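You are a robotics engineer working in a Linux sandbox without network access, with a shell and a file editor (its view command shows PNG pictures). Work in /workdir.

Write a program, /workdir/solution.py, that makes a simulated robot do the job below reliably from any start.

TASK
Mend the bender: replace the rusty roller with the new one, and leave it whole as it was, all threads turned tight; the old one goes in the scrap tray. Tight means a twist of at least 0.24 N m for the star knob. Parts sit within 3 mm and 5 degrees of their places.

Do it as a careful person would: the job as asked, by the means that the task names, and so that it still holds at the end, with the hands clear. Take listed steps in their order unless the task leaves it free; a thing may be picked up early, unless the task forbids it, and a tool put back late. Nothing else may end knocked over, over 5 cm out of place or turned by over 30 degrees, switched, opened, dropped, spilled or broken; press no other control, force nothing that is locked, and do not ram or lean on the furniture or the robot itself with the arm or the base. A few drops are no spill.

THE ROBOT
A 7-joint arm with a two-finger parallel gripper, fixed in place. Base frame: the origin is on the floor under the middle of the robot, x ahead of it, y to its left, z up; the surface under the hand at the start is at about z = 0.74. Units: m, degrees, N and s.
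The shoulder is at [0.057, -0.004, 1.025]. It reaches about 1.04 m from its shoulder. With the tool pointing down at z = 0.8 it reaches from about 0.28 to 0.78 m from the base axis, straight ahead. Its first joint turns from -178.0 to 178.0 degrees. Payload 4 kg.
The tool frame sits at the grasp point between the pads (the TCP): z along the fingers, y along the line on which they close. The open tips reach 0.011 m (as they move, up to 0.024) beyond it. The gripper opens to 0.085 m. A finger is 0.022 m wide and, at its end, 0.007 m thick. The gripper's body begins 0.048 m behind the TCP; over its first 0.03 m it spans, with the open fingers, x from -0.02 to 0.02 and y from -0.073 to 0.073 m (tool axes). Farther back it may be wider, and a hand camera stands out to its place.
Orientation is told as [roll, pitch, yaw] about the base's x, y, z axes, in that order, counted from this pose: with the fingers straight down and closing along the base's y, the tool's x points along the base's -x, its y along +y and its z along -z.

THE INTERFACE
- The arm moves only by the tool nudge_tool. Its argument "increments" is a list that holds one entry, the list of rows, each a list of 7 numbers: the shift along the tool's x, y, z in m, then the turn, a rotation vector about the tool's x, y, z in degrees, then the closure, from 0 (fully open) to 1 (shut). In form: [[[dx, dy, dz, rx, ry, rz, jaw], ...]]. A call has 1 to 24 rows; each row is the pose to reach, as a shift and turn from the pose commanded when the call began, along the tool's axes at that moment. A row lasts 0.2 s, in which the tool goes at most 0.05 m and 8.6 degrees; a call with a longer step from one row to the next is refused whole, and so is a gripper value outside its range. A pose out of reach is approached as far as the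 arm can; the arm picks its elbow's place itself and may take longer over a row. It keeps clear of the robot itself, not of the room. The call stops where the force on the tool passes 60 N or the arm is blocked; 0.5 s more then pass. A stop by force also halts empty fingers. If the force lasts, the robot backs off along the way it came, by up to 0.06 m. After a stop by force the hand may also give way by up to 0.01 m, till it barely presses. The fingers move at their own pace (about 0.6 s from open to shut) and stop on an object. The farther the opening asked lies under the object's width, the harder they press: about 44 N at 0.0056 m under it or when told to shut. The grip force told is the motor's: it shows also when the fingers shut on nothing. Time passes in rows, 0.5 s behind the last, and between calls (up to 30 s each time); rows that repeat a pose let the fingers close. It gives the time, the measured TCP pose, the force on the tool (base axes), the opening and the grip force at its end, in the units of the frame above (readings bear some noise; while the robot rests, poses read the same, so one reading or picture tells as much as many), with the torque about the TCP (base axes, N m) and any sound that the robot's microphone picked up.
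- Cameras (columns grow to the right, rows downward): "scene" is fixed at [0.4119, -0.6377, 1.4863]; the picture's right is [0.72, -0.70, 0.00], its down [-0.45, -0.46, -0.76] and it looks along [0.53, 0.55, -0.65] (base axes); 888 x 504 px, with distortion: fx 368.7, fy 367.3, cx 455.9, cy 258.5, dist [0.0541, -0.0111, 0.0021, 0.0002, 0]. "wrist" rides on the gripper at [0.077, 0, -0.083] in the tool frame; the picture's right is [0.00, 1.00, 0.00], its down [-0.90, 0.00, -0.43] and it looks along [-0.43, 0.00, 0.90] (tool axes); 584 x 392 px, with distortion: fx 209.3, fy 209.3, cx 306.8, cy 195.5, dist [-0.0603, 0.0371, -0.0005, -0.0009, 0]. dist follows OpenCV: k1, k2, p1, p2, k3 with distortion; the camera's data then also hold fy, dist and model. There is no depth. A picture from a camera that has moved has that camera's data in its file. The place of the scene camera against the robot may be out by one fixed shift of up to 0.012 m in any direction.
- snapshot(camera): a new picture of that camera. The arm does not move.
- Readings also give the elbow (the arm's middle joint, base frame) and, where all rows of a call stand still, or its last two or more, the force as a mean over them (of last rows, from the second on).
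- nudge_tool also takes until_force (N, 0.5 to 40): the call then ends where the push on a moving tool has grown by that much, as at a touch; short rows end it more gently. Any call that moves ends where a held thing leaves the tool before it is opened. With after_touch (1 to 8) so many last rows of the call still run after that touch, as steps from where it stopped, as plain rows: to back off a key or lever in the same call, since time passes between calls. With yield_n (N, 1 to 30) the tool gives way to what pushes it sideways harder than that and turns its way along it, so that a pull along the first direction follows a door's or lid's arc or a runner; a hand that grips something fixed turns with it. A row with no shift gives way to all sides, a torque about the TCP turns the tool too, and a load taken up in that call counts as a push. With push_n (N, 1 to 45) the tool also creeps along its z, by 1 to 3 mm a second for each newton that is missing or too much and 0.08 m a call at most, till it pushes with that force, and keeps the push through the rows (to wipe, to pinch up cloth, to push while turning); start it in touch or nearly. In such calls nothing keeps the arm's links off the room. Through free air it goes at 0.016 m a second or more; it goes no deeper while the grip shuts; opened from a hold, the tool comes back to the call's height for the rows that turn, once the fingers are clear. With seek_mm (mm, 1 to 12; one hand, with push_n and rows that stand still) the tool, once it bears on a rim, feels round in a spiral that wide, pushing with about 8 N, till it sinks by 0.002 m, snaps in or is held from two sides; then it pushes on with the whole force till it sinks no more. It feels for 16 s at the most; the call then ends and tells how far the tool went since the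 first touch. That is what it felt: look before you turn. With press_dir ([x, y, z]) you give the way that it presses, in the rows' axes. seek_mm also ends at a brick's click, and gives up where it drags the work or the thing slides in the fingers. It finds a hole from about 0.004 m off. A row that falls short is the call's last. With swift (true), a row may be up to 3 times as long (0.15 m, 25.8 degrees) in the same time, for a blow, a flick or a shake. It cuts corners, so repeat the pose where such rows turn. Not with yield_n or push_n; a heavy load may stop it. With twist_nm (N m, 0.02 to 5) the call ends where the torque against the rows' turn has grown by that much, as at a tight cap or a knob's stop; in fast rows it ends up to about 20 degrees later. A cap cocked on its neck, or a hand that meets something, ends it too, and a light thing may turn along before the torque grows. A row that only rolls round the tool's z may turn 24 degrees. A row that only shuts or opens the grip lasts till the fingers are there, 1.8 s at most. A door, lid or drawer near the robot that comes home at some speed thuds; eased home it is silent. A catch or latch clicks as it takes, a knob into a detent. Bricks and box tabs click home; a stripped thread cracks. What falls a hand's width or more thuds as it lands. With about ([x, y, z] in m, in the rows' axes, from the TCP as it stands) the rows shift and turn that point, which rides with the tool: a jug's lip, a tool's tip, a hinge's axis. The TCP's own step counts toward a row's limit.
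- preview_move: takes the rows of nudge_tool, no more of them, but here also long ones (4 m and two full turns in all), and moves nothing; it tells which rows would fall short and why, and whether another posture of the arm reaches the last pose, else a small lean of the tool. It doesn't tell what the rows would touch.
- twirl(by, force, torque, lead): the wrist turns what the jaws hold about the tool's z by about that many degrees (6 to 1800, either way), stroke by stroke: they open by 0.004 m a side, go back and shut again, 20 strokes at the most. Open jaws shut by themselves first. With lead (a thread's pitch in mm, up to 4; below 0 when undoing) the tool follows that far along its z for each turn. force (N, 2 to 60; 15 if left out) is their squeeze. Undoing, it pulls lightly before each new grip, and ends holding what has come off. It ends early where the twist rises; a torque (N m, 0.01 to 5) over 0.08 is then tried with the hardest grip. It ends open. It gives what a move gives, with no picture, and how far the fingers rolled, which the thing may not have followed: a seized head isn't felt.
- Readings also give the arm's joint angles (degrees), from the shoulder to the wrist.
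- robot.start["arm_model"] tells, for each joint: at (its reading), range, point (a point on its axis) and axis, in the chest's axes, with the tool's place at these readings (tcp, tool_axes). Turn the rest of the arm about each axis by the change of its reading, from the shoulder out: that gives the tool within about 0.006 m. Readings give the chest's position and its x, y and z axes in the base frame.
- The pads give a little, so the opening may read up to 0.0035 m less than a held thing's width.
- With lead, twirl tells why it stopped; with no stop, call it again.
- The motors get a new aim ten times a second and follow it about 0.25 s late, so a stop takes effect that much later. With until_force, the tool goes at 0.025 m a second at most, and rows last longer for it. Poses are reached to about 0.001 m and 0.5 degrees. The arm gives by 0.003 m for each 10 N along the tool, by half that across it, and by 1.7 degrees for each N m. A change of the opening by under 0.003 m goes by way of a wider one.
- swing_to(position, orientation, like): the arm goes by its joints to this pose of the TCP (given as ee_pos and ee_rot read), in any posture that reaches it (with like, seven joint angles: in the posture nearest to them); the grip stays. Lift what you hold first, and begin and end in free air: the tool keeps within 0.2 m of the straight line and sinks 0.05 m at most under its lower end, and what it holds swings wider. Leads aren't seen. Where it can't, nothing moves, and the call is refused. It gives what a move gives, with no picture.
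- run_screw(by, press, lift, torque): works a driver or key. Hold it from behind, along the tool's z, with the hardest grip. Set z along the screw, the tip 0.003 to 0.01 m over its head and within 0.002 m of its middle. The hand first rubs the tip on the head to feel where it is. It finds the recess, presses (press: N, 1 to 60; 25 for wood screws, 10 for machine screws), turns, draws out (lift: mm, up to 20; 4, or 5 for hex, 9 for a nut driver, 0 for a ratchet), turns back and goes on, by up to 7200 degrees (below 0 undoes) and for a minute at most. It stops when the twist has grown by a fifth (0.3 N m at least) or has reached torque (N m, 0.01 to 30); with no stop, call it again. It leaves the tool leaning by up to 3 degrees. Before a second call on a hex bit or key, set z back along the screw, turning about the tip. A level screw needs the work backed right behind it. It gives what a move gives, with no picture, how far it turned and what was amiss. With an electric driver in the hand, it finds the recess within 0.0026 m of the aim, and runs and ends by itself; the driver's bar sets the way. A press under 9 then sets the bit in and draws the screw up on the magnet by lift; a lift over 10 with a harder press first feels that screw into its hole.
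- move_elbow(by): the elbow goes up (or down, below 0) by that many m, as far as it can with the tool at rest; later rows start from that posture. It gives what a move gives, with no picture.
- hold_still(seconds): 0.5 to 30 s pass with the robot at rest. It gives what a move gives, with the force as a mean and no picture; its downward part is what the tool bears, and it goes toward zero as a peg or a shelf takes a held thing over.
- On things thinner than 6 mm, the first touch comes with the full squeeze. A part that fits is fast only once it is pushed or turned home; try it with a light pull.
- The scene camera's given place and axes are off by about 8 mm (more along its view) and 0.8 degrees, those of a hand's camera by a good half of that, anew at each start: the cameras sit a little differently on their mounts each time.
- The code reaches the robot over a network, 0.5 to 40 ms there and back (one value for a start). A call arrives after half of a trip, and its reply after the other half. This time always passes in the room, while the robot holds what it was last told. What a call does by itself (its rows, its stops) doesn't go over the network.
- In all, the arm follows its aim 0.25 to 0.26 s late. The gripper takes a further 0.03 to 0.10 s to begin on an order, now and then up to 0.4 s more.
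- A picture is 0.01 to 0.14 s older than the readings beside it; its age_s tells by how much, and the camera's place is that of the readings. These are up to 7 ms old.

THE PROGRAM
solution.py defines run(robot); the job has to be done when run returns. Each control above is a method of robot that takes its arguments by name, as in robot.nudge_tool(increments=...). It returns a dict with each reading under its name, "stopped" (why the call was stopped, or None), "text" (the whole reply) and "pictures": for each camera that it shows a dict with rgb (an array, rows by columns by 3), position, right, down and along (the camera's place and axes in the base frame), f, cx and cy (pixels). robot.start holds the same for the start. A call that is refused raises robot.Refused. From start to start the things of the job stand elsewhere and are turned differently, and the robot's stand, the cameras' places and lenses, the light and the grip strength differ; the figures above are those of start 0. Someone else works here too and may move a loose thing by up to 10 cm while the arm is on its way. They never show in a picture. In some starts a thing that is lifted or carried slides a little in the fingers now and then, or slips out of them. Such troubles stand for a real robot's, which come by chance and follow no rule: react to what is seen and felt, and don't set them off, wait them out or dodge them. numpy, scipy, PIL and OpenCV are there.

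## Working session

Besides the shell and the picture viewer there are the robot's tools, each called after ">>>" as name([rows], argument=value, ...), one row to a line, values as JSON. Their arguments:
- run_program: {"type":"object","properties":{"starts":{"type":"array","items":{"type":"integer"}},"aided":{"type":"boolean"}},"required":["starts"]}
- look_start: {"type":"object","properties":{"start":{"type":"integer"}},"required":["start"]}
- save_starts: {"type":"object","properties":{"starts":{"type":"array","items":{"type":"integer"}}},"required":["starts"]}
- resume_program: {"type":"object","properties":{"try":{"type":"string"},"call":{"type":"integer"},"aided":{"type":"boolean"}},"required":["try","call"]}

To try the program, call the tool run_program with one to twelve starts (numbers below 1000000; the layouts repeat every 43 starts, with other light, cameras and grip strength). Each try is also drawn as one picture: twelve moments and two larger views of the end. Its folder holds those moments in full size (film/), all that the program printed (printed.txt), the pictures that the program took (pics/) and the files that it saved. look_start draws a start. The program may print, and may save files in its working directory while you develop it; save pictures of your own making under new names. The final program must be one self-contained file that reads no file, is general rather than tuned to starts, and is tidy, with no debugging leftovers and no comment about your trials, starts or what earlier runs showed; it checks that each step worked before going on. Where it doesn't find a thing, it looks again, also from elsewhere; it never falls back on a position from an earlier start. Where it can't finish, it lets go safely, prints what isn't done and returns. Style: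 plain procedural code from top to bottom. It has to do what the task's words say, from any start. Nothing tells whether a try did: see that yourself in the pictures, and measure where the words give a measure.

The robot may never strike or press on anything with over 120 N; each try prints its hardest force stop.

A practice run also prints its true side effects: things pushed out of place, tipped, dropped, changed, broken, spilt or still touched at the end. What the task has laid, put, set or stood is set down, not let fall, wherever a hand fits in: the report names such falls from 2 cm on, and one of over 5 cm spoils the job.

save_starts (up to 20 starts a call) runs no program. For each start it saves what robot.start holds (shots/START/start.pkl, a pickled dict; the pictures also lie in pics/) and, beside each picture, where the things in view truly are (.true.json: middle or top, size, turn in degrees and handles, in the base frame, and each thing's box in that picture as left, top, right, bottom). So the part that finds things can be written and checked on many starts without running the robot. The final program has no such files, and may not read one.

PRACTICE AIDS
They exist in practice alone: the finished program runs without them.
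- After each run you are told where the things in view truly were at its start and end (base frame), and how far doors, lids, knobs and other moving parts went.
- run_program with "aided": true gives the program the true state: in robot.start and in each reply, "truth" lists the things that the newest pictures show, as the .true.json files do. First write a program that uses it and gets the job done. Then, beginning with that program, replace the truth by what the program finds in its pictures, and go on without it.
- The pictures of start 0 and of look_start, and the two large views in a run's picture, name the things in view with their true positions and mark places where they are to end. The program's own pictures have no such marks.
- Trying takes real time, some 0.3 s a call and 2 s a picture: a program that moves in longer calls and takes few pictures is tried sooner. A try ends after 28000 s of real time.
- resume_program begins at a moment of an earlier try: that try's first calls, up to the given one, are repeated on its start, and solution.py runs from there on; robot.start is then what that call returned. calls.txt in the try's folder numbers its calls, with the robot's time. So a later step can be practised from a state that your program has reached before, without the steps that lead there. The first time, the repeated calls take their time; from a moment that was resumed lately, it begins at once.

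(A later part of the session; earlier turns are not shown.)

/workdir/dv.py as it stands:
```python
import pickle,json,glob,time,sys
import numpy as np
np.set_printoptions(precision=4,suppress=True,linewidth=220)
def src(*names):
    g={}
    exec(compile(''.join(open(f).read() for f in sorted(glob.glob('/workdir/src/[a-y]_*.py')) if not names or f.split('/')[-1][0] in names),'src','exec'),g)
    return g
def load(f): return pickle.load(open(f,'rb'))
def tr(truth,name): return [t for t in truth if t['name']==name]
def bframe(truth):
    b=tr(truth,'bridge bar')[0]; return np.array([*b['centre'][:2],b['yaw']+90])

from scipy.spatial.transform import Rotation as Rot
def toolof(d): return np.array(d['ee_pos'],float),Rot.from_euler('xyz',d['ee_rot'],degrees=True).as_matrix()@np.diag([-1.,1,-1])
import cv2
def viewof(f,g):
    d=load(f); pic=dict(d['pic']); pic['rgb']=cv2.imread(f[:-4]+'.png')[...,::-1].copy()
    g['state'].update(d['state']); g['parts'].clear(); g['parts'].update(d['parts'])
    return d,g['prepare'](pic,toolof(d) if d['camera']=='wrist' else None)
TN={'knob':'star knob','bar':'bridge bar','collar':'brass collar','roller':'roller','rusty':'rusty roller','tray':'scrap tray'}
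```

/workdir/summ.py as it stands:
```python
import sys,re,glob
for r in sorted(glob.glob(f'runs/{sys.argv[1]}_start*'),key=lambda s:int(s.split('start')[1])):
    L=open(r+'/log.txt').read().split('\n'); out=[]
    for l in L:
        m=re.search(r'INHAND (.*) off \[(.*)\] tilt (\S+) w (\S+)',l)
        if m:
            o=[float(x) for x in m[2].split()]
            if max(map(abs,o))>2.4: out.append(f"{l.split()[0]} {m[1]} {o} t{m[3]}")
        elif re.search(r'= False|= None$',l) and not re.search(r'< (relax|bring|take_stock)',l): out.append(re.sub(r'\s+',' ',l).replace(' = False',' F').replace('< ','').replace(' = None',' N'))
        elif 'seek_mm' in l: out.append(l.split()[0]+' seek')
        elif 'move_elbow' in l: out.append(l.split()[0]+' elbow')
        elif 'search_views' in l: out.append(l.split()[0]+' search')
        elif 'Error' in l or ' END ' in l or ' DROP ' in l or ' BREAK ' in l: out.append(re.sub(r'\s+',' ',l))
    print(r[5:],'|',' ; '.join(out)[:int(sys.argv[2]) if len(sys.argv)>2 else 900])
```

View /workdir/v/ext.png

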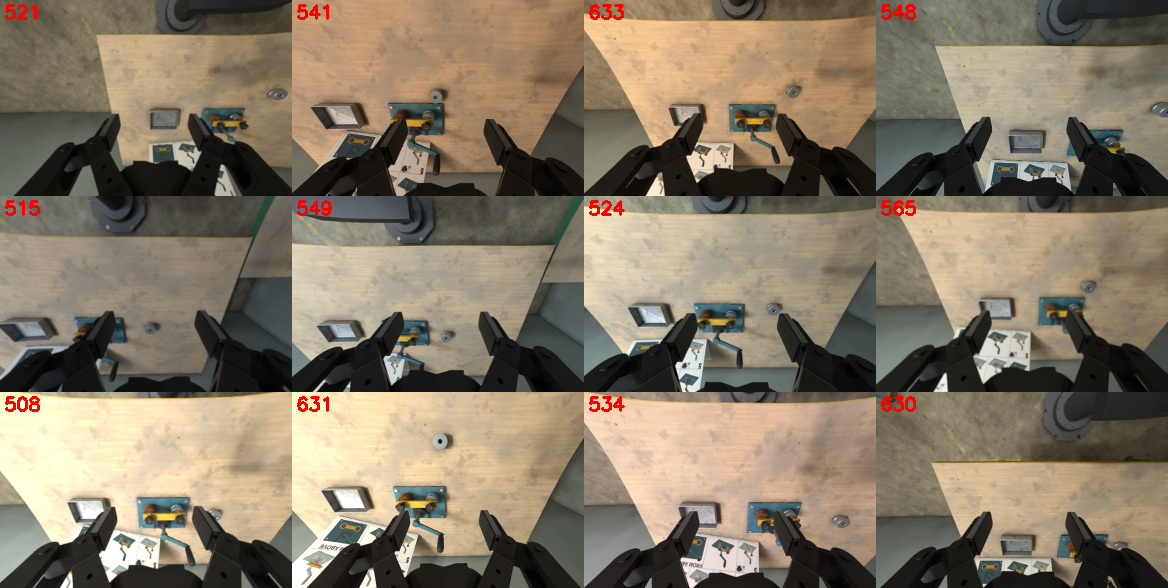

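>>> run_program(starts=[182,541,633,548,515,521,524,565,508,631,534,621], aided=true)

```text
start 182: the program ran to its end; ended at 877 s after 491 calls; force stops 0; side effects: none; picture: runs/037_start182/film.png
truly, at the start (base frame, m): roller middle [0.638, 0.083, 0.776], turned -90.0 degrees; brass collar middle [0.638, 0.083, 0.799], turned -90.0 degrees; roller middle [0.687, 0.212, 0.756], turned 71.0 degrees; brass collar middle [0.638, -0.033, 0.799], turned -90.0 degrees; bridge bar middle [0.638, 0.025, 0.811], turned -90.0 degrees; star knob middle [0.638, 0.083, 0.827], turned -90.0 degrees; star knob middle [0.638, -0.033, 0.827], turned -90.0 degrees; rusty roller middle [0.638, -0.033, 0.776], turned -90.0 degrees; scrap tray top [0.648, -0.305, 0.744], turned -90.0 degrees; bender crank middle [0.719, 0.054, 0.823], turned to 0.0 degrees (shut 0.0, open 360.0)
truly, at the end (base frame, m): roller middle [0.638, 0.083, 0.776], turned -90.0 degrees; brass collar middle [0.638, 0.083, 0.799], turned -90.0 degrees; roller middle [0.638, -0.033, 0.776], turned 70.0 degrees; brass collar middle [0.638, -0.033, 0.799], turned -90.0 degrees; bridge bar middle [0.639, 0.024, 0.811], turned -90.0 degrees; star knob middle [0.638, 0.083, 0.827], turned -123.0 degrees; star knob middle [0.638, -0.033, 0.827], turned -155.0 degrees; rusty roller middle [0.647, -0.306, 0.76], turned -90.0 degrees; scrap tray top [0.648, -0.305, 0.744], turned -90.0 degrees; bender crank middle [0.719, 0.054, 0.823], turned to 0.0 degrees (shut 0.0, open 360.0); scrap tray middle [0.648, -0.305, 0.757], turned -90.0 degrees; bender leaflet middle [0.861, -0.166, 0.873], turned -98.0 degrees
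truly, parts that move: bender crank turns from 0 (shut) to 360 (open) degrees: 0 at the start, 0 to 0 on the way, 0 at the end
The bender is mended, and the rusty roller is in the scrap tray.

start 541: the program ran to its end; ended at 903 s after 493 calls; force stops 0; side effects: none; picture: runs/037_start541/film.png
truly, at the start (base frame, m): roller middle [0.638, 0.083, 0.776], turned -90.0 degrees; brass collar middle [0.638, 0.083, 0.799], turned -90.0 degrees; roller middle [0.549, 0.115, 0.756], turned -111.0 degrees; brass collar middle [0.638, -0.033, 0.799], turned -90.0 degrees; bridge bar middle [0.638, 0.025, 0.811], turned -90.0 degrees; star knob middle [0.638, 0.083, 0.827], turned -90.0 degrees; star knob middle [0.638, -0.033, 0.827], turned -90.0 degrees; rusty roller middle [0.638, -0.033, 0.776], turned -90.0 degrees; scrap tray top [0.648, -0.305, 0.744], turned -90.0 degrees; bender crank middle [0.719, 0.054, 0.823], turned to 0.0 degrees (shut 0.0, open 360.0)
truly, at the end (base frame, m): roller middle [0.638, 0.083, 0.776], turned -90.0 degrees; brass collar middle [0.638, 0.083, 0.799], turned -90.0 degrees; roller middle [0.638, -0.033, 0.776], turned -52.0 degrees; brass collar middle [0.638, -0.033, 0.799], turned -89.0 degrees; bridge bar middle [0.639, 0.024, 0.811], turned -90.0 degrees; star knob middle [0.638, 0.083, 0.827], turned -156.0 degrees; star knob middle [0.638, -0.033, 0.827], turned -158.0 degrees; rusty roller middle [0.647, -0.305, 0.76], turned -90.0 degrees; scrap tray top [0.648, -0.305, 0.744], turned -90.0 degrees; bender crank middle [0.719, 0.054, 0.823], turned to 0.0 degrees (shut 0.0, open 360.0); scrap tray middle [0.648, -0.305, 0.757], turned -90.0 degrees
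truly, parts that move: bender crank turns from 0 (shut) to 360 (open) degrees: 0 at the start, 0 to 0 on the way, 0 at the end
The bender is mended, and the rusty roller is in the scrap tray.

start 633: the program ran to its end; ended at 882 s after 477 calls; force stops 0; side effects: none; picture: runs/037_start633/film.png
truly, at the start (base frame, m): roller middle [0.688, 0.133, 0.776], turned -90.0 degrees; brass collar middle [0.688, 0.133, 0.799], turned -90.0 degrees; roller middle [0.564, 0.254, 0.756], turned 139.0 degrees; brass collar middle [0.688, 0.017, 0.799], turned -90.0 degrees; bridge bar middle [0.688, 0.075, 0.811], turned -90.0 degrees; star knob middle [0.688, 0.133, 0.827], turned -90.0 degrees; star knob middle [0.688, 0.017, 0.827], turned -90.0 degrees; rusty roller middle [0.688, 0.017, 0.776], turned -90.0 degrees; scrap tray top [0.698, -0.255, 0.744], turned -90.0 degrees; bender crank middle [0.769, 0.104, 0.823], turned to 0.0 degrees (shut 0.0, open 360.0)
truly, at the end (base frame, m): roller middle [0.688, 0.133, 0.776], turned -90.0 degrees; brass collar middle [0.688, 0.133, 0.799], turned -90.0 degrees; roller middle [0.688, 0.017, 0.776], turned 140.0 degrees; brass collar middle [0.688, 0.017, 0.799], turned -90.0 degrees; bridge bar middle [0.688, 0.076, 0.811], turned -89.0 degrees; star knob middle [0.688, 0.133, 0.827], turned -119.0 degrees; star knob middle [0.688, 0.017, 0.827], turned -154.0 degrees; rusty roller middle [0.699, -0.256, 0.76], turned -90.0 degrees; scrap tray top [0.698, -0.255, 0.744], turned -90.0 degrees; bender crank middle [0.769, 0.104, 0.823], turned to 0.0 degrees (shut 0.0, open 360.0); scrap tray middle [0.698, -0.255, 0.757], turned -90.0 degrees
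truly, parts that move: bender crank turns from 0 (shut) to 360 (open) degrees: 0 at the start, 0 to 0 on the way, 0 at the end
The bender is mended, and the rusty roller is in the scrap tray.

start 548: the program ran to its end; ended at 855 s after 477 calls; force stops 0; side effects: none; picture: runs/037_start548/film.png
truly, at the start (base frame, m): roller middle [0.638, 0.083, 0.776], turned -90.0 degrees; brass collar middle [0.638, 0.083, 0.799], turned -90.0 degrees; roller middle [0.469, 0.231, 0.756], turned 134.0 degrees; brass collar middle [0.638, -0.033, 0.799], turned -90.0 degrees; bridge bar middle [0.638, 0.025, 0.811], turned -90.0 degrees; star knob middle [0.638, 0.083, 0.827], turned -90.0 degrees; star knob middle [0.638, -0.033, 0.827], turned -90.0 degrees; rusty roller middle [0.638, -0.033, 0.776], turned -90.0 degrees; scrap tray top [0.648, -0.305, 0.744], turned -90.0 degrees; scrap tray middle [0.648, -0.305, 0.757], turned -90.0 degrees
truly, at the end (base frame, m): roller middle [0.638, 0.083, 0.776], turned -90.0 degrees; brass collar middle [0.638, 0.083, 0.799], turned -90.0 degrees; roller middle [0.638, -0.033, 0.776], turned 134.0 degrees; brass collar middle [0.638, -0.033, 0.799], turned -90.0 degrees; bridge bar middle [0.639, 0.025, 0.811], turned -90.0 degrees; star knob middle [0.638, 0.083, 0.827], turned -123.0 degrees; star knob middle [0.638, -0.033, 0.827], turned -121.0 degrees; rusty roller middle [0.649, -0.305, 0.76], turned -90.0 degrees; scrap tray top [0.648, -0.305, 0.744], turned -90.0 degrees; bender crank middle [0.719, 0.054, 0.823], turned to 0.0 degrees (shut 0.0, open 360.0); scrap tray middle [0.648, -0.305, 0.757], turned -90.0 degrees
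truly, parts that move: bender crank turns from 0 (shut) to 360 (open) degrees: 0 at the start, 0 to 0 on the way, 0 at the end
The bender is mended, and the rusty roller is in the scrap tray.

start 515: the program ran to its end; ended at 924 s after 491 calls; force stops 0; side effects: none; picture: runs/037_start515/film.png
truly, at the start (base frame, m): roller middle [0.688, 0.083, 0.776], turned -90.0 degrees; roller middle [0.696, 0.278, 0.756], turned 169.0 degrees; brass collar middle [0.688, -0.033, 0.799], turned -90.0 degrees; bridge bar middle [0.688, 0.025, 0.811], turned -90.0 degrees; star knob middle [0.688, 0.083, 0.827], turned -90.0 degrees; star knob middle [0.688, -0.033, 0.827], turned -90.0 degrees; rusty roller middle [0.688, -0.033, 0.776], turned -90.0 degrees; scrap tray top [0.698, -0.305, 0.744], turned -90.0 degrees
truly, at the end (base frame, m): roller middle [0.688, 0.083, 0.776], turned -90.0 degrees; brass collar middle [0.688, 0.083, 0.799], turned -90.0 degrees; roller middle [0.688, -0.033, 0.776], turned 179.0 degrees; brass collar middle [0.688, -0.033, 0.799], turned -90.0 degrees; bridge bar middle [0.688, 0.026, 0.811], turned -90.0 degrees; star knob middle [0.688, 0.083, 0.827], turned -125.0 degrees; star knob middle [0.688, -0.033, 0.827], turned -123.0 degrees; rusty roller middle [0.699, -0.305, 0.76], turned -88.0 degrees; scrap tray top [0.698, -0.305, 0.744], turned -90.0 degrees; bender crank middle [0.769, 0.054, 0.823], turned to 0.0 degrees (shut 0.0, open 360.0); scrap tray middle [0.698, -0.305, 0.757], turned -90.0 degrees
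truly, parts that move: bender crank turns from 0 (shut) to 360 (open) degrees: 0 at the start, 0 to 0 on the way, 0 at the end
The bender is mended, and the rusty roller is in the scrap tray.

start 521: the program ran to its end; ended at 864 s after 491 calls; force stops 0; side effects: none; picture: runs/037_start521/film.png
truly, at the start (base frame, m): roller middle [0.638, 0.183, 0.776], turned -90.0 degrees; brass collar middle [0.638, 0.183, 0.799], turned -90.0 degrees; roller middle [0.501, 0.351, 0.756], turned 23.0 degrees; brass collar middle [0.638, 0.067, 0.799], turned -90.0 degrees; bridge bar middle [0.638, 0.125, 0.811], turned -90.0 degrees; star knob middle [0.638, 0.183, 0.827], turned -90.0 degrees; star knob middle [0.638, 0.067, 0.827], turned -90.0 degrees; rusty roller middle [0.638, 0.067, 0.776], turned -90.0 degrees; scrap tray top [0.648, -0.205, 0.744], turned -90.0 degrees
truly, at the end (base frame, m): roller middle [0.638, 0.183, 0.776], turned -90.0 degrees; brass collar middle [0.638, 0.183, 0.799], turned -90.0 degrees; roller middle [0.638, 0.067, 0.776], turned 23.0 degrees; brass collar middle [0.638, 0.067, 0.799], turned -90.0 degrees; bridge bar middle [0.639, 0.125, 0.811], turned -90.0 degrees; star knob middle [0.638, 0.183, 0.827], turned -156.0 degrees; star knob middle [0.638, 0.067, 0.827], turned -119.0 degrees; rusty roller middle [0.649, -0.204, 0.76], turned -90.0 degrees; scrap tray top [0.648, -0.205, 0.744], turned -90.0 degrees; bender crank middle [0.719, 0.154, 0.823], turned to 0.0 degrees (shut 0.0, open 360.0); scrap tray middle [0.648, -0.205, 0.757], turned -90.0 degrees
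truly, parts that move: bender crank turns from 0 (shut) to 360 (open) degrees: 0 at the start, 0 to 0 on the way, 0 at the end
The bender is mended, and the rusty roller is in the scrap tray.

start 524: the program ran to its end; ended at 916 s after 501 calls; force stops 0; side effects: none; picture: runs/037_start524/film.png
truly, at the start (base frame, m): roller middle [0.688, 0.133, 0.776], turned -90.0 degrees; brass collar middle [0.688, 0.133, 0.799], turned -90.0 degrees; roller middle [0.659, 0.327, 0.756], turned 82.0 degrees; brass collar middle [0.688, 0.017, 0.799], turned -90.0 degrees; bridge bar middle [0.688, 0.075, 0.811], turned -90.0 degrees; star knob middle [0.688, 0.133, 0.827], turned -90.0 degrees; star knob middle [0.688, 0.017, 0.827], turned -90.0 degrees; rusty roller middle [0.688, 0.017, 0.776], turned -90.0 degrees; scrap tray top [0.698, -0.255, 0.744], turned -90.0 degrees; bender crank middle [0.769, 0.104, 0.823], turned to 0.0 degrees (shut 0.0, open 360.0)
truly, at the end (base frame, m): roller middle [0.688, 0.133, 0.776], turned -90.0 degrees; brass collar middle [0.688, 0.133, 0.799], turned -90.0 degrees; roller middle [0.688, 0.017, 0.776], turned 82.0 degrees; brass collar middle [0.688, 0.017, 0.799], turned -90.0 degrees; bridge bar middle [0.688, 0.075, 0.811], turned -90.0 degrees; star knob middle [0.688, 0.133, 0.827], turned -121.0 degrees; star knob middle [0.688, 0.017, 0.827], turned -118.0 degrees; rusty roller middle [0.697, -0.253, 0.76], turned -90.0 degrees; scrap tray top [0.698, -0.255, 0.744], turned -90.0 degrees; bender crank middle [0.769, 0.104, 0.823], turned to 0.0 degrees (shut 0.0, open 360.0); scrap tray middle [0.698, -0.255, 0.757], turned -90.0 degrees
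truly, parts that move: bender crank turns from 0 (shut) to 360 (open) degrees: 0 at the start, 0 to 0 on the way, 0 at the end
The bender is mended, and the rusty roller is in the scrap tray.

start 565: the program ran to its end; ended at 922 s after 505 calls; force stops 0; side effects: none; picture: runs/037_start565/film.png
truly, at the start (base frame, m): roller middle [0.638, 0.083, 0.776], turned -90.0 degrees; brass collar middle [0.638, 0.083, 0.799], turned -90.0 degrees; roller middle [0.528, 0.133, 0.756], turned -44.0 degrees; brass collar middle [0.638, -0.033, 0.799], turned -90.0 degrees; bridge bar middle [0.638, 0.025, 0.811], turned -90.0 degrees; star knob middle [0.638, 0.083, 0.827], turned -90.0 degrees; star knob middle [0.638, -0.033, 0.827], turned -90.0 degrees; rusty roller middle [0.638, -0.033, 0.776], turned -90.0 degrees; scrap tray top [0.648, -0.305, 0.744], turned -90.0 degrees
truly, at the end (base frame, m): roller middle [0.638, 0.083, 0.776], turned -90.0 degrees; brass collar middle [0.638, 0.083, 0.799], turned -90.0 degrees; roller middle [0.638, -0.033, 0.776], turned -44.0 degrees; brass collar middle [0.638, -0.033, 0.799], turned -90.0 degrees; bridge bar middle [0.639, 0.025, 0.811], turned -90.0 degrees; star knob middle [0.638, 0.083, 0.827], turned -156.0 degrees; star knob middle [0.638, -0.033, 0.827], turned -156.0 degrees; rusty roller middle [0.648, -0.307, 0.76], turned -90.0 degrees; scrap tray top [0.648, -0.305, 0.744], turned -90.0 degrees; bender crank middle [0.719, 0.054, 0.823], turned to 0.0 degrees (shut 0.0, open 360.0); scrap tray middle [0.648, -0.305, 0.757], turned -90.0 degrees
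truly, parts that move: bender crank turns from 0 (shut) to 360 (open) degrees: 0 at the start, 0 to 0 on the way, 0 at the end
The bender is mended, and the rusty roller is in the scrap tray.

start 508: the program ran to its end; ended at 939 s after 532 calls; force stops 0; side effects: none; picture: runs/037_start508/film.png
truly, at the start (base frame, m): roller middle [0.638, -0.017, 0.776], turned -90.0 degrees; brass collar middle [0.638, -0.017, 0.799], turned -90.0 degrees; roller middle [0.68, 0.169, 0.756], turned -135.0 degrees; brass collar middle [0.638, -0.133, 0.799], turned -90.0 degrees; bridge bar middle [0.638, -0.075, 0.811], turned -90.0 degrees; star knob middle [0.638, -0.017, 0.827], turned -90.0 degrees; star knob middle [0.638, -0.133, 0.827], turned -90.0 degrees; rusty roller middle [0.638, -0.133, 0.776], turned -90.0 degrees; scrap tray top [0.648, -0.405, 0.744], turned -90.0 degrees; bender crank middle [0.719, -0.046, 0.823], turned to 0.0 degrees (shut 0.0, open 360.0)
truly, at the end (base frame, m): roller middle [0.638, -0.017, 0.776], turned -90.0 degrees; brass collar middle [0.638, -0.017, 0.799], turned -90.0 degrees; roller middle [0.638, -0.133, 0.776], turned -136.0 degrees; brass collar middle [0.638, -0.133, 0.799], turned -91.0 degrees; bridge bar middle [0.639, -0.075, 0.811], turned -90.0 degrees; star knob middle [0.638, -0.017, 0.827], turned -174.0 degrees; star knob middle [0.638, -0.133, 0.827], turned -117.0 degrees; rusty roller middle [0.645, -0.405, 0.76], turned -89.0 degrees; scrap tray top [0.648, -0.405, 0.744], turned -90.0 degrees; bender crank middle [0.719, -0.046, 0.823], turned to 0.0 degrees (shut 0.0, open 360.0); scrap tray middle [0.648, -0.405, 0.757], turned -90.0 degrees
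truly, parts that move: bender crank turns from 0 (shut) to 360 (open) degrees: 0 at the start, 0 to 0 on the way, 0 at the end
The bender is mended, and the rusty roller is in the scrap tray.

start 631: the program ran to its end; ended at 926 s after 521 calls; force stops 0; side effects: none; picture: runs/037_start631/film.png
truly, at the start (base frame, m): roller middle [0.638, 0.183, 0.776], turned -90.0 degrees; brass collar middle [0.638, 0.183, 0.799], turned -90.0 degrees; roller middle [0.409, 0.225, 0.756], turned 142.0 degrees; brass collar middle [0.638, 0.067, 0.799], turned -90.0 degrees; bridge bar middle [0.638, 0.125, 0.811], turned -90.0 degrees; star knob middle [0.638, 0.183, 0.827], turned -90.0 degrees; star knob middle [0.638, 0.067, 0.827], turned -90.0 degrees; rusty roller middle [0.638, 0.067, 0.776], turned -90.0 degrees; scrap tray top [0.648, -0.205, 0.744], turned -90.0 degrees; bender crank middle [0.719, 0.154, 0.823], turned to 0.0 degrees (shut 0.0, open 360.0)
truly, at the end (base frame, m): roller middle [0.638, 0.183, 0.776], turned -90.0 degrees; brass collar middle [0.638, 0.183, 0.799], turned -90.0 degrees; roller middle [0.638, 0.067, 0.776], turned 142.0 degrees; brass collar middle [0.638, 0.067, 0.799], turned -90.0 degrees; bridge bar middle [0.638, 0.126, 0.811], turned -90.0 degrees; star knob middle [0.638, 0.183, 0.827], turned 92.0 degrees; star knob middle [0.638, 0.067, 0.827], turned -177.0 degrees; rusty roller middle [0.651, -0.206, 0.76], turned -90.0 degrees; scrap tray top [0.648, -0.205, 0.744], turned -90.0 degrees; bender crank middle [0.719, 0.154, 0.823], turned to 0.0 degrees (shut 0.0, open 360.0); scrap tray middle [0.648, -0.205, 0.757], turned -90.0 degrees
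truly, parts that move: bender crank turns from 0 (shut) to 360 (open) degrees: 0 at the start, 0 to 0 on the way, 0 at the end
The bender is mended, and the rusty roller is in the scrap tray.

start 534: the program ran to its end; ended at 948 s after 529 calls; force stops 0; side effects: none; picture: runs/037_start534/film.png
truly, at the start (base frame, m): roller middle [0.688, 0.133, 0.776], turned -90.0 degrees; brass collar middle [0.688, 0.133, 0.799], turned -90.0 degrees; roller middle [0.737, 0.397, 0.756], turned -110.0 degrees; brass collar middle [0.688, 0.017, 0.799], turned -90.0 degrees; bridge bar middle [0.688, 0.075, 0.811], turned -90.0 degrees; star knob middle [0.688, 0.133, 0.827], turned -90.0 degrees; star knob middle [0.688, 0.017, 0.827], turned -90.0 degrees; rusty roller middle [0.688, 0.017, 0.776], turned -90.0 degrees; scrap tray top [0.698, -0.255, 0.744], turned -90.0 degrees; scrap tray middle [0.698, -0.255, 0.757], turned -90.0 degrees; bender crank middle [0.769, 0.104, 0.823], turned to 0.0 degrees (shut 0.0, open 360.0)
truly, at the end (base frame, m): roller middle [0.688, 0.133, 0.776], turned -90.0 degrees; brass collar middle [0.688, 0.133, 0.799], turned -90.0 degrees; roller middle [0.688, 0.017, 0.776], turned -68.0 degrees; brass collar middle [0.688, 0.017, 0.799], turned -90.0 degrees; bridge bar middle [0.689, 0.075, 0.811], turned -90.0 degrees; star knob middle [0.688, 0.133, 0.827], turned -158.0 degrees; star knob middle [0.688, 0.017, 0.827], turned -152.0 degrees; rusty roller middle [0.699, -0.256, 0.76], turned -85.0 degrees; scrap tray top [0.698, -0.255, 0.744], turned -90.0 degrees; bender crank middle [0.769, 0.104, 0.823], turned to 0.0 degrees (shut 0.0, open 360.0); scrap tray middle [0.698, -0.255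, 0.757], turned -90.0 degrees
truly, parts that move: bender crank turns from 0 (shut) to 360 (open) degrees: 0 at the start, 0 to 0 on the way, 0 at the end
The bender is mended, and the rusty roller is in the scrap tray.

start 621: the program ran to its end; ended at 157 s after 60 calls; force stops 0; side effects: none; picture: runs/037_start621/film.png
truly, at the start (base frame, m): roller middle [0.688, 0.133, 0.776], turned -90.0 degrees; brass collar middle [0.688, 0.133, 0.799], turned -90.0 degrees; roller middle [0.762, 0.273, 0.756], turned 110.0 degrees; brass collar middle [0.688, 0.017, 0.799], turned -90.0 degrees; bridge bar middle [0.688, 0.075, 0.811], turned -90.0 degrees; star knob middle [0.688, 0.133, 0.827], turned -90.0 degrees; star knob middle [0.688, 0.017, 0.827], turned -90.0 degrees; rusty roller middle [0.688, 0.017, 0.776], turned -90.0 degrees; scrap tray top [0.698, -0.255, 0.744], turned -90.0 degrees; bender crank middle [0.769, 0.104, 0.823], turned to 0.0 degrees (shut 0.0, open 360.0)
truly, at the end (base frame, m): roller middle [0.688, 0.133, 0.776], turned -90.0 degrees; brass collar middle [0.688, 0.133, 0.799], turned -90.0 degrees; roller middle [0.762, 0.273, 0.756], turned 110.0 degrees; brass collar middle [0.688, 0.017, 0.799], turned -90.0 degrees; bridge bar middle [0.688, 0.075, 0.811], turned -90.0 degrees; star knob middle [0.688, 0.133, 0.827], turned -90.0 degrees; star knob middle [0.688, 0.017, 0.827], turned -90.0 degrees; rusty roller middle [0.688, 0.017, 0.776], turned -90.0 degrees; scrap tray top [0.698, -0.255, 0.744], turned -90.0 degrees; bender crank middle [0.769, 0.104, 0.823], turned to 0.0 degrees (shut 0.0, open 360.0)
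truly, parts that move: bender crank turns from 0 (shut) to 360 (open) degrees: 0 at the start, 0 to 0 on the way, 0 at the end
Stopped: the bender was not found.
Not done: take off the first knob; take off the second knob; take off the bar; take off the collar; scrap the rusty roller; put on the new roller; put on the collar; put on the bar; screw on the first knob; screw on the second knob
```

```bash
cd /workdir && python3 summ.py 037 420 | cut -c1-420; cut -c1-220 runs/037_start621/log.txt | head -60; python3 - <<'E'
import cv2,numpy as np,glob
fs=sorted(glob.glob('/workdir/runs/037_start621/p*.png'))[:12]
ims=[]
for f in fs:
    im=cv2.resize(cv2.imread(f),(389,261),interpolation=cv2.INTER_AREA); cv2.putText(im,f.split('/')[-1][:12],(4,18),0,0.5,(0,0,255),1); ims.append(im)
cv2.imwrite('/workdir/v/m621.png',np.vstack([np.hstack(ims[i:i+4]) for i in (0,4,8)]))
E
```

```text
037_start182 | 465 seek ; 508 seek ; 877 END elbow 1.1269 fmax 12.0
037_start508 | 333 close_on bar F ; 333 take_hold bar F ; 939 END elbow 1.117 fmax 14.6
037_start515 | 534 close_on bar F ; 534 pick_loose bar F ; 534 take_hold bar F ; 924 END elbow 1.1413 fmax 10.8
037_start521 | 864 END elbow 1.1443 fmax 11.5
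037_start524 | 916 END elbow 1.1394 fmax 12.7
037_start534 | 416 rusty roller [0.5, 0.3, 5.7] t0 ; 606 seek ; 948 END elbow 1.1433 fmax 11.4
037_start541 | 529 move F ; 529 travel F ; 530 lift bar F ; 903 END elbow 1.1186 fmax 12.2
037_start548 | 523 seek ; 855 END elbow 1.1204 fmax 11.8
037_start565 | 523 close_on bar F ; 523 pick_loose bar F ; 523 take_hold bar F ; 532 search ; 922 END elbow 1.1197 fmax 11.4
037_start621 | 18 survey_bender N ; 39 survey_bender N ; 64 survey_bender N ; 86 survey_bender N ; 116 survey_bender N ; 145 survey_bender N ; 156 END elbow 1.3074 fmax 1.6
037_start631 | 488 seek ; 774 seek ; 926 END elbow 1.1423 fmax 13.9
037_start633 | 882 END elbow 1.1509 fmax 12.5
1   .1 1  [0.4461, 0.1064, 1.1194] [0.0, 0.0, 0.0] F [-1.2, 0.2, -0.1] Tz 0.01 w 0.0851 j [-69, 143]  
9  .2 swing_to {'position': [0.4469, 0.1069, 1.12], 'orientation': [0.0, 0.0, np.float64(-164.0254657156697)], 'like': [np.float64(15.974534284330304), 15.0, 0.0, 75.0, 0.0, 90.0, 0.0]} [0.4469, 0.1074, 1.1202] [0.0, -0.
9  PIC p001_wide_views 
9  < spot_bender = [0.3391,[0.696, 0.078, 0.0]]
9  > survey_bender
17     .4 17  [0.6614, 0.1552, 1.0701] [-3.9, -1.2, 89.9] F [0.19, 0.0, 0.06] Tz 0.01 w 0.0851 j [16, -100]  
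18   .5 1  [0.6613, 0.1552, 1.0703] [-3.9, -1.2, 90.0] F [0.35, -0.26, -0.15] Tz 0.0 w 0.0851 j [16, -100]  
18   PIC p002_survey_bender 
18   < spot_bender = [0.05104,[0.692, 0.09, 5.0]]
18  < survey_bender = None
21   .7 2  [0.6601, 0.1552, 1.12] [-4.0, -1.2, 89.9] F [-1.0, 0.5, -0.1] Tz -0.02 w 0.0851 j [16, -101]  
21  .8 1  [0.6601, 0.1552, 1.1194] [-3.9, -1.2, 89.9] F [-0.06, -0.27, 0.05] Tz 0.01 w 0.0851 j [16, -101]  
21  PIC p003_wide_views 
21  < spot_bender = [0.04106,[0.69, 0.096, 5.0]]
27   .10 1  [0.6601, 0.1552, 1.1194] [-3.9, -1.2, 89.9] F [-0.04, -0.1, 0.33] Tz -0.03 w 0.0851 j [16, -101]  
30   .11 15  [0.4995, 0.0001, 1.1192] [0.1, 0.3, -179.5] F [-0.28, -0.08, 0.08] Tz 0.03 w 0.0851 j [2, 1]  
30  PIC p004_wide_views 
30  < spot_bender = [0.3431,[0.696, 0.078, 0.0]]
30  > survey_bender
39     .13 15  [0.6616, 0.1559, 1.0697] [-3.9, -1.1, 90.2] F [0.27, 0.25, 0.01] Tz -0.02 w 0.0851 j [17, -99]  
39   .14 1  [0.6615, 0.1559, 1.0694] [-3.9, -1.0, 90.2] F [0.06, 0.28, 0.08] Tz 0.01 w 0.0851 j [17, -99]  
39   PIC p005_survey_bender 
39   < spot_bender = [0.05301,[0.688, 0.09, 5.0]]
39  < survey_bender = None
42   .16 2  [0.6602, 0.1556, 1.1191] [-3.9, -1.0, 90.1] F [0.7, 0.3, 0.2] Tz 0.03 w 0.0851 j [17, -101]  
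43  .17 1  [0.6601, 0.1559, 1.1191] [-3.9, -1.0, 90.2] F [-0.11, 0.04, -0.21] Tz 0.0 w 0.0851 j [17, -101]  
43  PIC p006_wide_views 
43  < spot_bender = [0.04007,[0.69, 0.09, -15.0]]
49   .19 1  [0.6601, 0.156, 1.1191] [-3.9, -1.0, 90.2] F [-0.08, 0.09, -0.34] Tz -0.01 w 0.0851 j [17, -101]  
53   .20 19  [0.3206, -0.3835, 1.1211] [-0.1, 0.0, 124.7] F [-0.14, -0.59, 0.05] Tz -0.01 w 0.0851 j [26, 8]  
53  PIC p007_wide_views 
53  < spot_bender = [0.3417,[0.696, 0.078, 0.0]]
53  > survey_bender
63     .22 20  [0.6603, 0.1571, 1.0678] [-3.6, -0.9, 90.0] F [0.34, 0.67, 0.46] Tz 0.01 w 0.0851 j [16, -100]  
64   .23 1  [0.6603, 0.1573, 1.0688] [-3.7, -0.9, 90.0] F [0.04, -0.31, -0.01] Tz 0.01 w 0.0851 j [16, -100]  
64   PIC p008_survey_bender 
64   < spot_bender = [0.04895,[0.688, 0.09, 5.0]]
64  < survey_bender = None
66   .25 2  [0.6616, 0.1563, 1.121] [-3.8, -0.9, 89.9] F [-0.3, 0.5, 0.4] Tz 0.0 w 0.0851 j [16, -102]  
67  .26 1  [0.6615, 0.1567, 1.1207] [-3.7, -0.9, 90.0] F [0.2, -0.07, -0.23] Tz 0.01 w 0.0851 j [16, -102]  
67  PIC p009_wide_views 
67  < spot_bender = [0.0386,[0.69, 0.09, -15.0]]
72   .28 1  [0.6614, 0.1567, 1.1206] [-3.7, -0.9, 90.0] F [0.07, -0.38, -0.08] Tz 0.02 w 0.0851 j [16, -102]  
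77   .29 22  [0.3218, 0.3833, 1.1208] [0.0, 0.1, -124.2] F [-0.47, -0.07, -0.2] Tz 0.01 w 0.0851 j [-16, -5]  
77  PIC p010_wide_views 
77  < spot_bender = [0.2269,[0.696, 0.126, 30.0]]
77  > survey_bender
86     .31 18  [0.6223, 0.1731, 1.0693] [0.1, -0.1, 120.1] F [0.02, -0.33, -0.26] Tz 0.0 w 0.0851 j [12, -73]  
86   .32 1  [0.6222, 0.1731, 1.0695] [0.1, -0.2, 120.1] F [-0.12, 0.0, 0.31] Tz 0.02 w 0.0851 j [12, -73]  
86   PIC p011_survey_bender 
86   < spot_bender = [0.05916,[0.6934, 0.07, 5.0]]
86  < survey_bender = None
89   .34 2  [0.6224, 0.1712, 1.1206] [0.0, -0.1, 120.1] F [0.4, 0.4, -0.1] Tz -0.03 w 0.0851 j [12, -74]  
90  .35 1  [0.6223, 0.1711, 1.1206] [0.1, -0.2, 120.1] F [0.4, 0.21, 0.16] Tz -0.02 w 0.0851 j [12, -74]  
90  PIC p012_wide_views 
90  < spot_bender = [0.01729,[0.84, 0.072, 95.0]]
95   .37 1  [0.6223, 0.1711, 1.1205] [0.1, -0.2, 120.1] F [0.09, -0.07, -0.25] Tz 0.03 w 0.0851 j [12, -74]  
100   .38 20  [0.0538, -0.3597, 1.1201] [-0.1, -0.1, 83.0] F [0.5, -0.3, -0.1] Tz -0.03 w 0.0851 j [78, 10]  
102   .39 8  [-0.0872, -0.4922, 1.1199] [0.1, 0.0, 73.6] F [-0.71, -0.44, 0.05] Tz 0.04 w 0.0851 j [64, 23]  
102  PIC p013_wide_views 
```

View /workdir/v/m621.png

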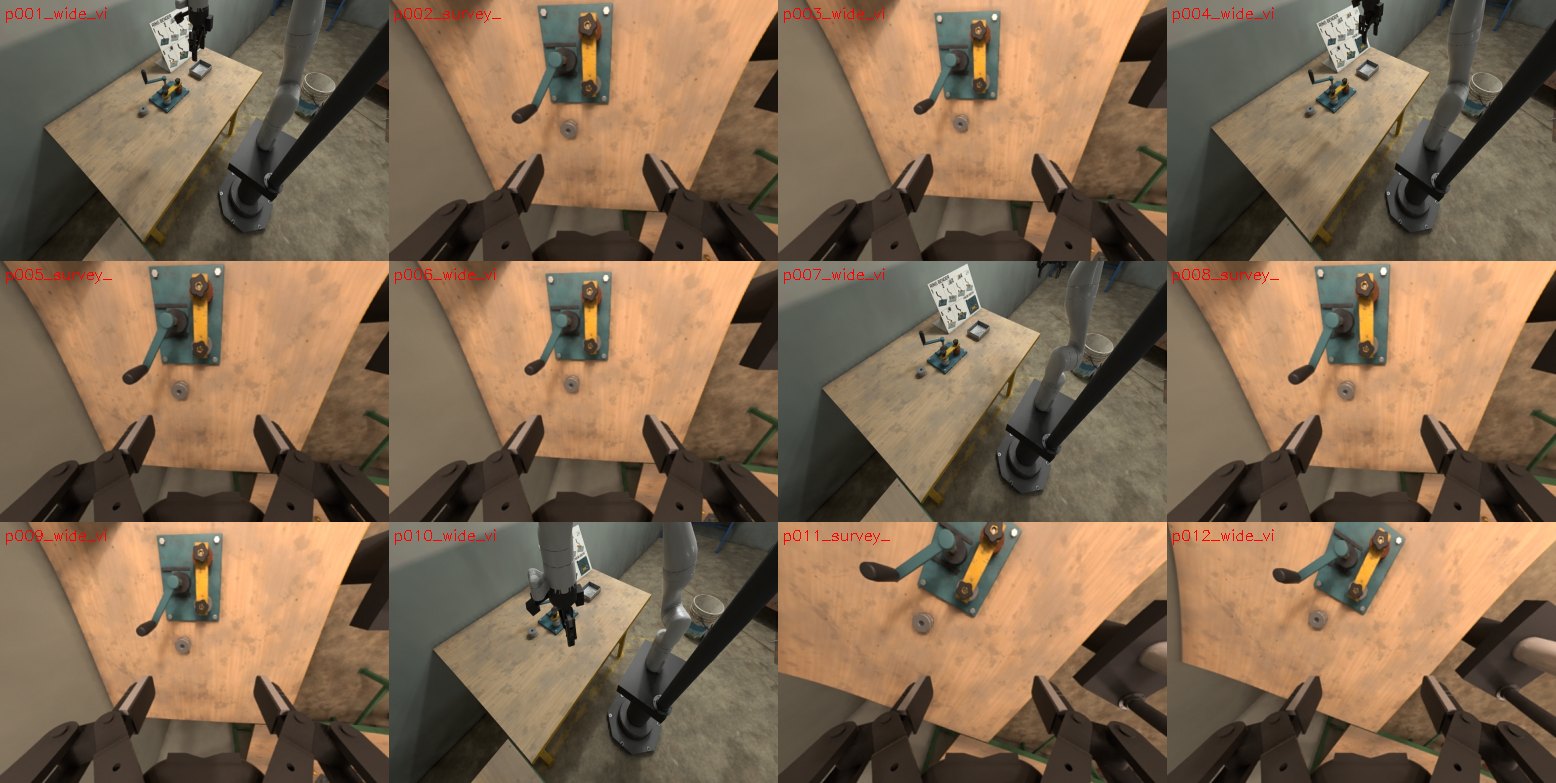

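```bash
cd /workdir && cat > t_ext2.py <<'E'
import cv2,numpy as np,json,glob
from dv import *
g=src()
S=list(range(43))+list(range(500,640))
def bender_of(s):
    for cam in ('scene','wrist'):
        t=json.load(open(f'shots/{s}/pics/000_{cam}.true.json'))
        t=t if isinstance(t,list) else t.get('things',t.get('truth'))
        b=[x for x in t if x['name']=='bridge bar']
        if b: return np.array([*b[0].get('centre',b[0].get('middle'))[:2],b[0].get('yaw',b[0].get('turn'))+90])
def ring(p,c,r0=0.14,r1=0.25):
    grid=g['level_grid'](c,r1,0.005); d=np.linalg.norm(grid-c[:2],axis=2)
    px=g['project']({'picture':p,'tool':None},np.dstack([grid,np.full(grid.shape[:2],0.74)]))
    col=g['sample'](p['rgb'].astype(np.float32)+1,px)[(d>r0)&(d<r1)]
    col=col[col[:,0]>80]
    return np.median(col,0) if len(col)>100 else np.full(3,np.nan)
if __name__=='__main__':
    rows=[]
    for s in S:
        st=load(f'shots/{s}/start.pkl'); b=bender_of(s); out=[s,*b,*st['ee_pos'][:2]]
        for cam in ('wrist','scene'):
            p=st['pictures'][cam]; rgb=p['rgb']; v=g['prepare'](p); w=(rgb[0,0]+1.0)/v['image'][0,0]
            t=ring(p,b); out+=[t[0],t[1]/t[0],t[2]/t[0],w[2]/w[0]-t[2]/t[0]]
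        rows.append(out)
    R=np.array(rows); np.save('ext2.npy',R)
    for k,nm in enumerate('bx by ba hx hy R g/r b/r err sR sg/r sb/r serr'.split(),1):
        o=[i for i in np.argsort(R[:,k]) if np.isfinite(R[i,k])]; print(nm,[(int(R[i,0]),round(float(R[i,k]),2)) for i in o[:5]],'med',round(np.nanmedian(R[:,k]),3),[(int(R[i,0]),round(float(R[i,k]),2)) for i in o[-5:]])
E
python3 t_ext2.py
```

```text
bx [(513, 0.4), (40, 0.4), (556, 0.4), (599, 0.4), (6, 0.64)] med 0.638 [(620, 0.69), (621, 0.69), (633, 0.69), (638, 0.69), (639, 0.69)]
by [(513, -0.5), (40, -0.5), (556, -0.5), (599, -0.5), (35, -0.07)] med 0.075 [(34, 0.23), (507, 0.23), (550, 0.23), (593, 0.23), (636, 0.23)]
ba [(513, -45.0), (40, -45.0), (556, -45.0), (599, -45.0), (4, 0.0)] med 0.0 [(635, 0.0), (636, 0.0), (637, 0.0), (638, 0.0), (639, 0.0)]
hx [(40, 0.05), (513, 0.22), (556, 0.23), (624, 0.24), (34, 0.25)] med 0.44 [(30, 0.51), (604, 0.53), (583, 0.53), (575, 0.54), (602, 0.54)]
hy [(40, -0.45), (556, -0.4), (513, -0.36), (630, -0.34), (501, -0.33)] med -0.01 [(535, 0.33), (549, 0.33), (33, 0.37), (550, 0.38), (34, 0.39)]
R [(540, 129.31), (591, 141.32), (583, 142.0), (509, 145.0), (515, 145.38)] med 179.078 [(555, 222.16), (621, 222.7), (631, 227.51), (574, 231.75), (508, 241.31)]
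g/r [(621, 0.75), (541, 0.81), (625, 0.81), (633, 0.82), (32, 0.82)] med 0.88 [(36, 0.94), (524, 0.94), (514, 0.95), (548, 0.95), (5, 0.96)]
b/r [(621, 0.55), (633, 0.61), (541, 0.62), (625, 0.64), (606, 0.65)] med 0.728 [(514, 0.83), (515, 0.84), (36, 0.84), (21, 0.84), (5, 0.86)]
err [(5, -0.07), (21, -0.05), (36, -0.05), (514, -0.05), (508, -0.05)] med -0.018 [(0, 0.05), (632, 0.05), (521, 0.06), (553, 0.06), (621, 0.18)]
sR [(582, 126.91), (5, 128.1), (540, 128.88), (583, 136.28), (40, 137.78)] med 173.191 [(511, 213.05), (579, 218.0), (625, 228.38), (30, 229.02), (15, 251.27)]
sg/r [(1, 0.72), (532, 0.82), (574, 0.82), (520, 0.83), (33, 0.83)] med 0.875 [(26, 0.94), (524, 0.94), (505, 0.94), (562, 0.97), (21, 0.98)]
sb/r [(1, 0.5), (2, 0.63), (33, 0.64), (557, 0.64), (633, 0.64)] med 0.721 [(535, 0.82), (524, 0.82), (505, 0.83), (598, 0.84), (21, 0.9)]
serr [(598, -0.07), (509, -0.06), (524, -0.06), (21, -0.05), (575, -0.04)] med -0.011 [(568, 0.05), (635, 0.05), (624, 0.06), (8, 0.06), (1, 0.17)]
```

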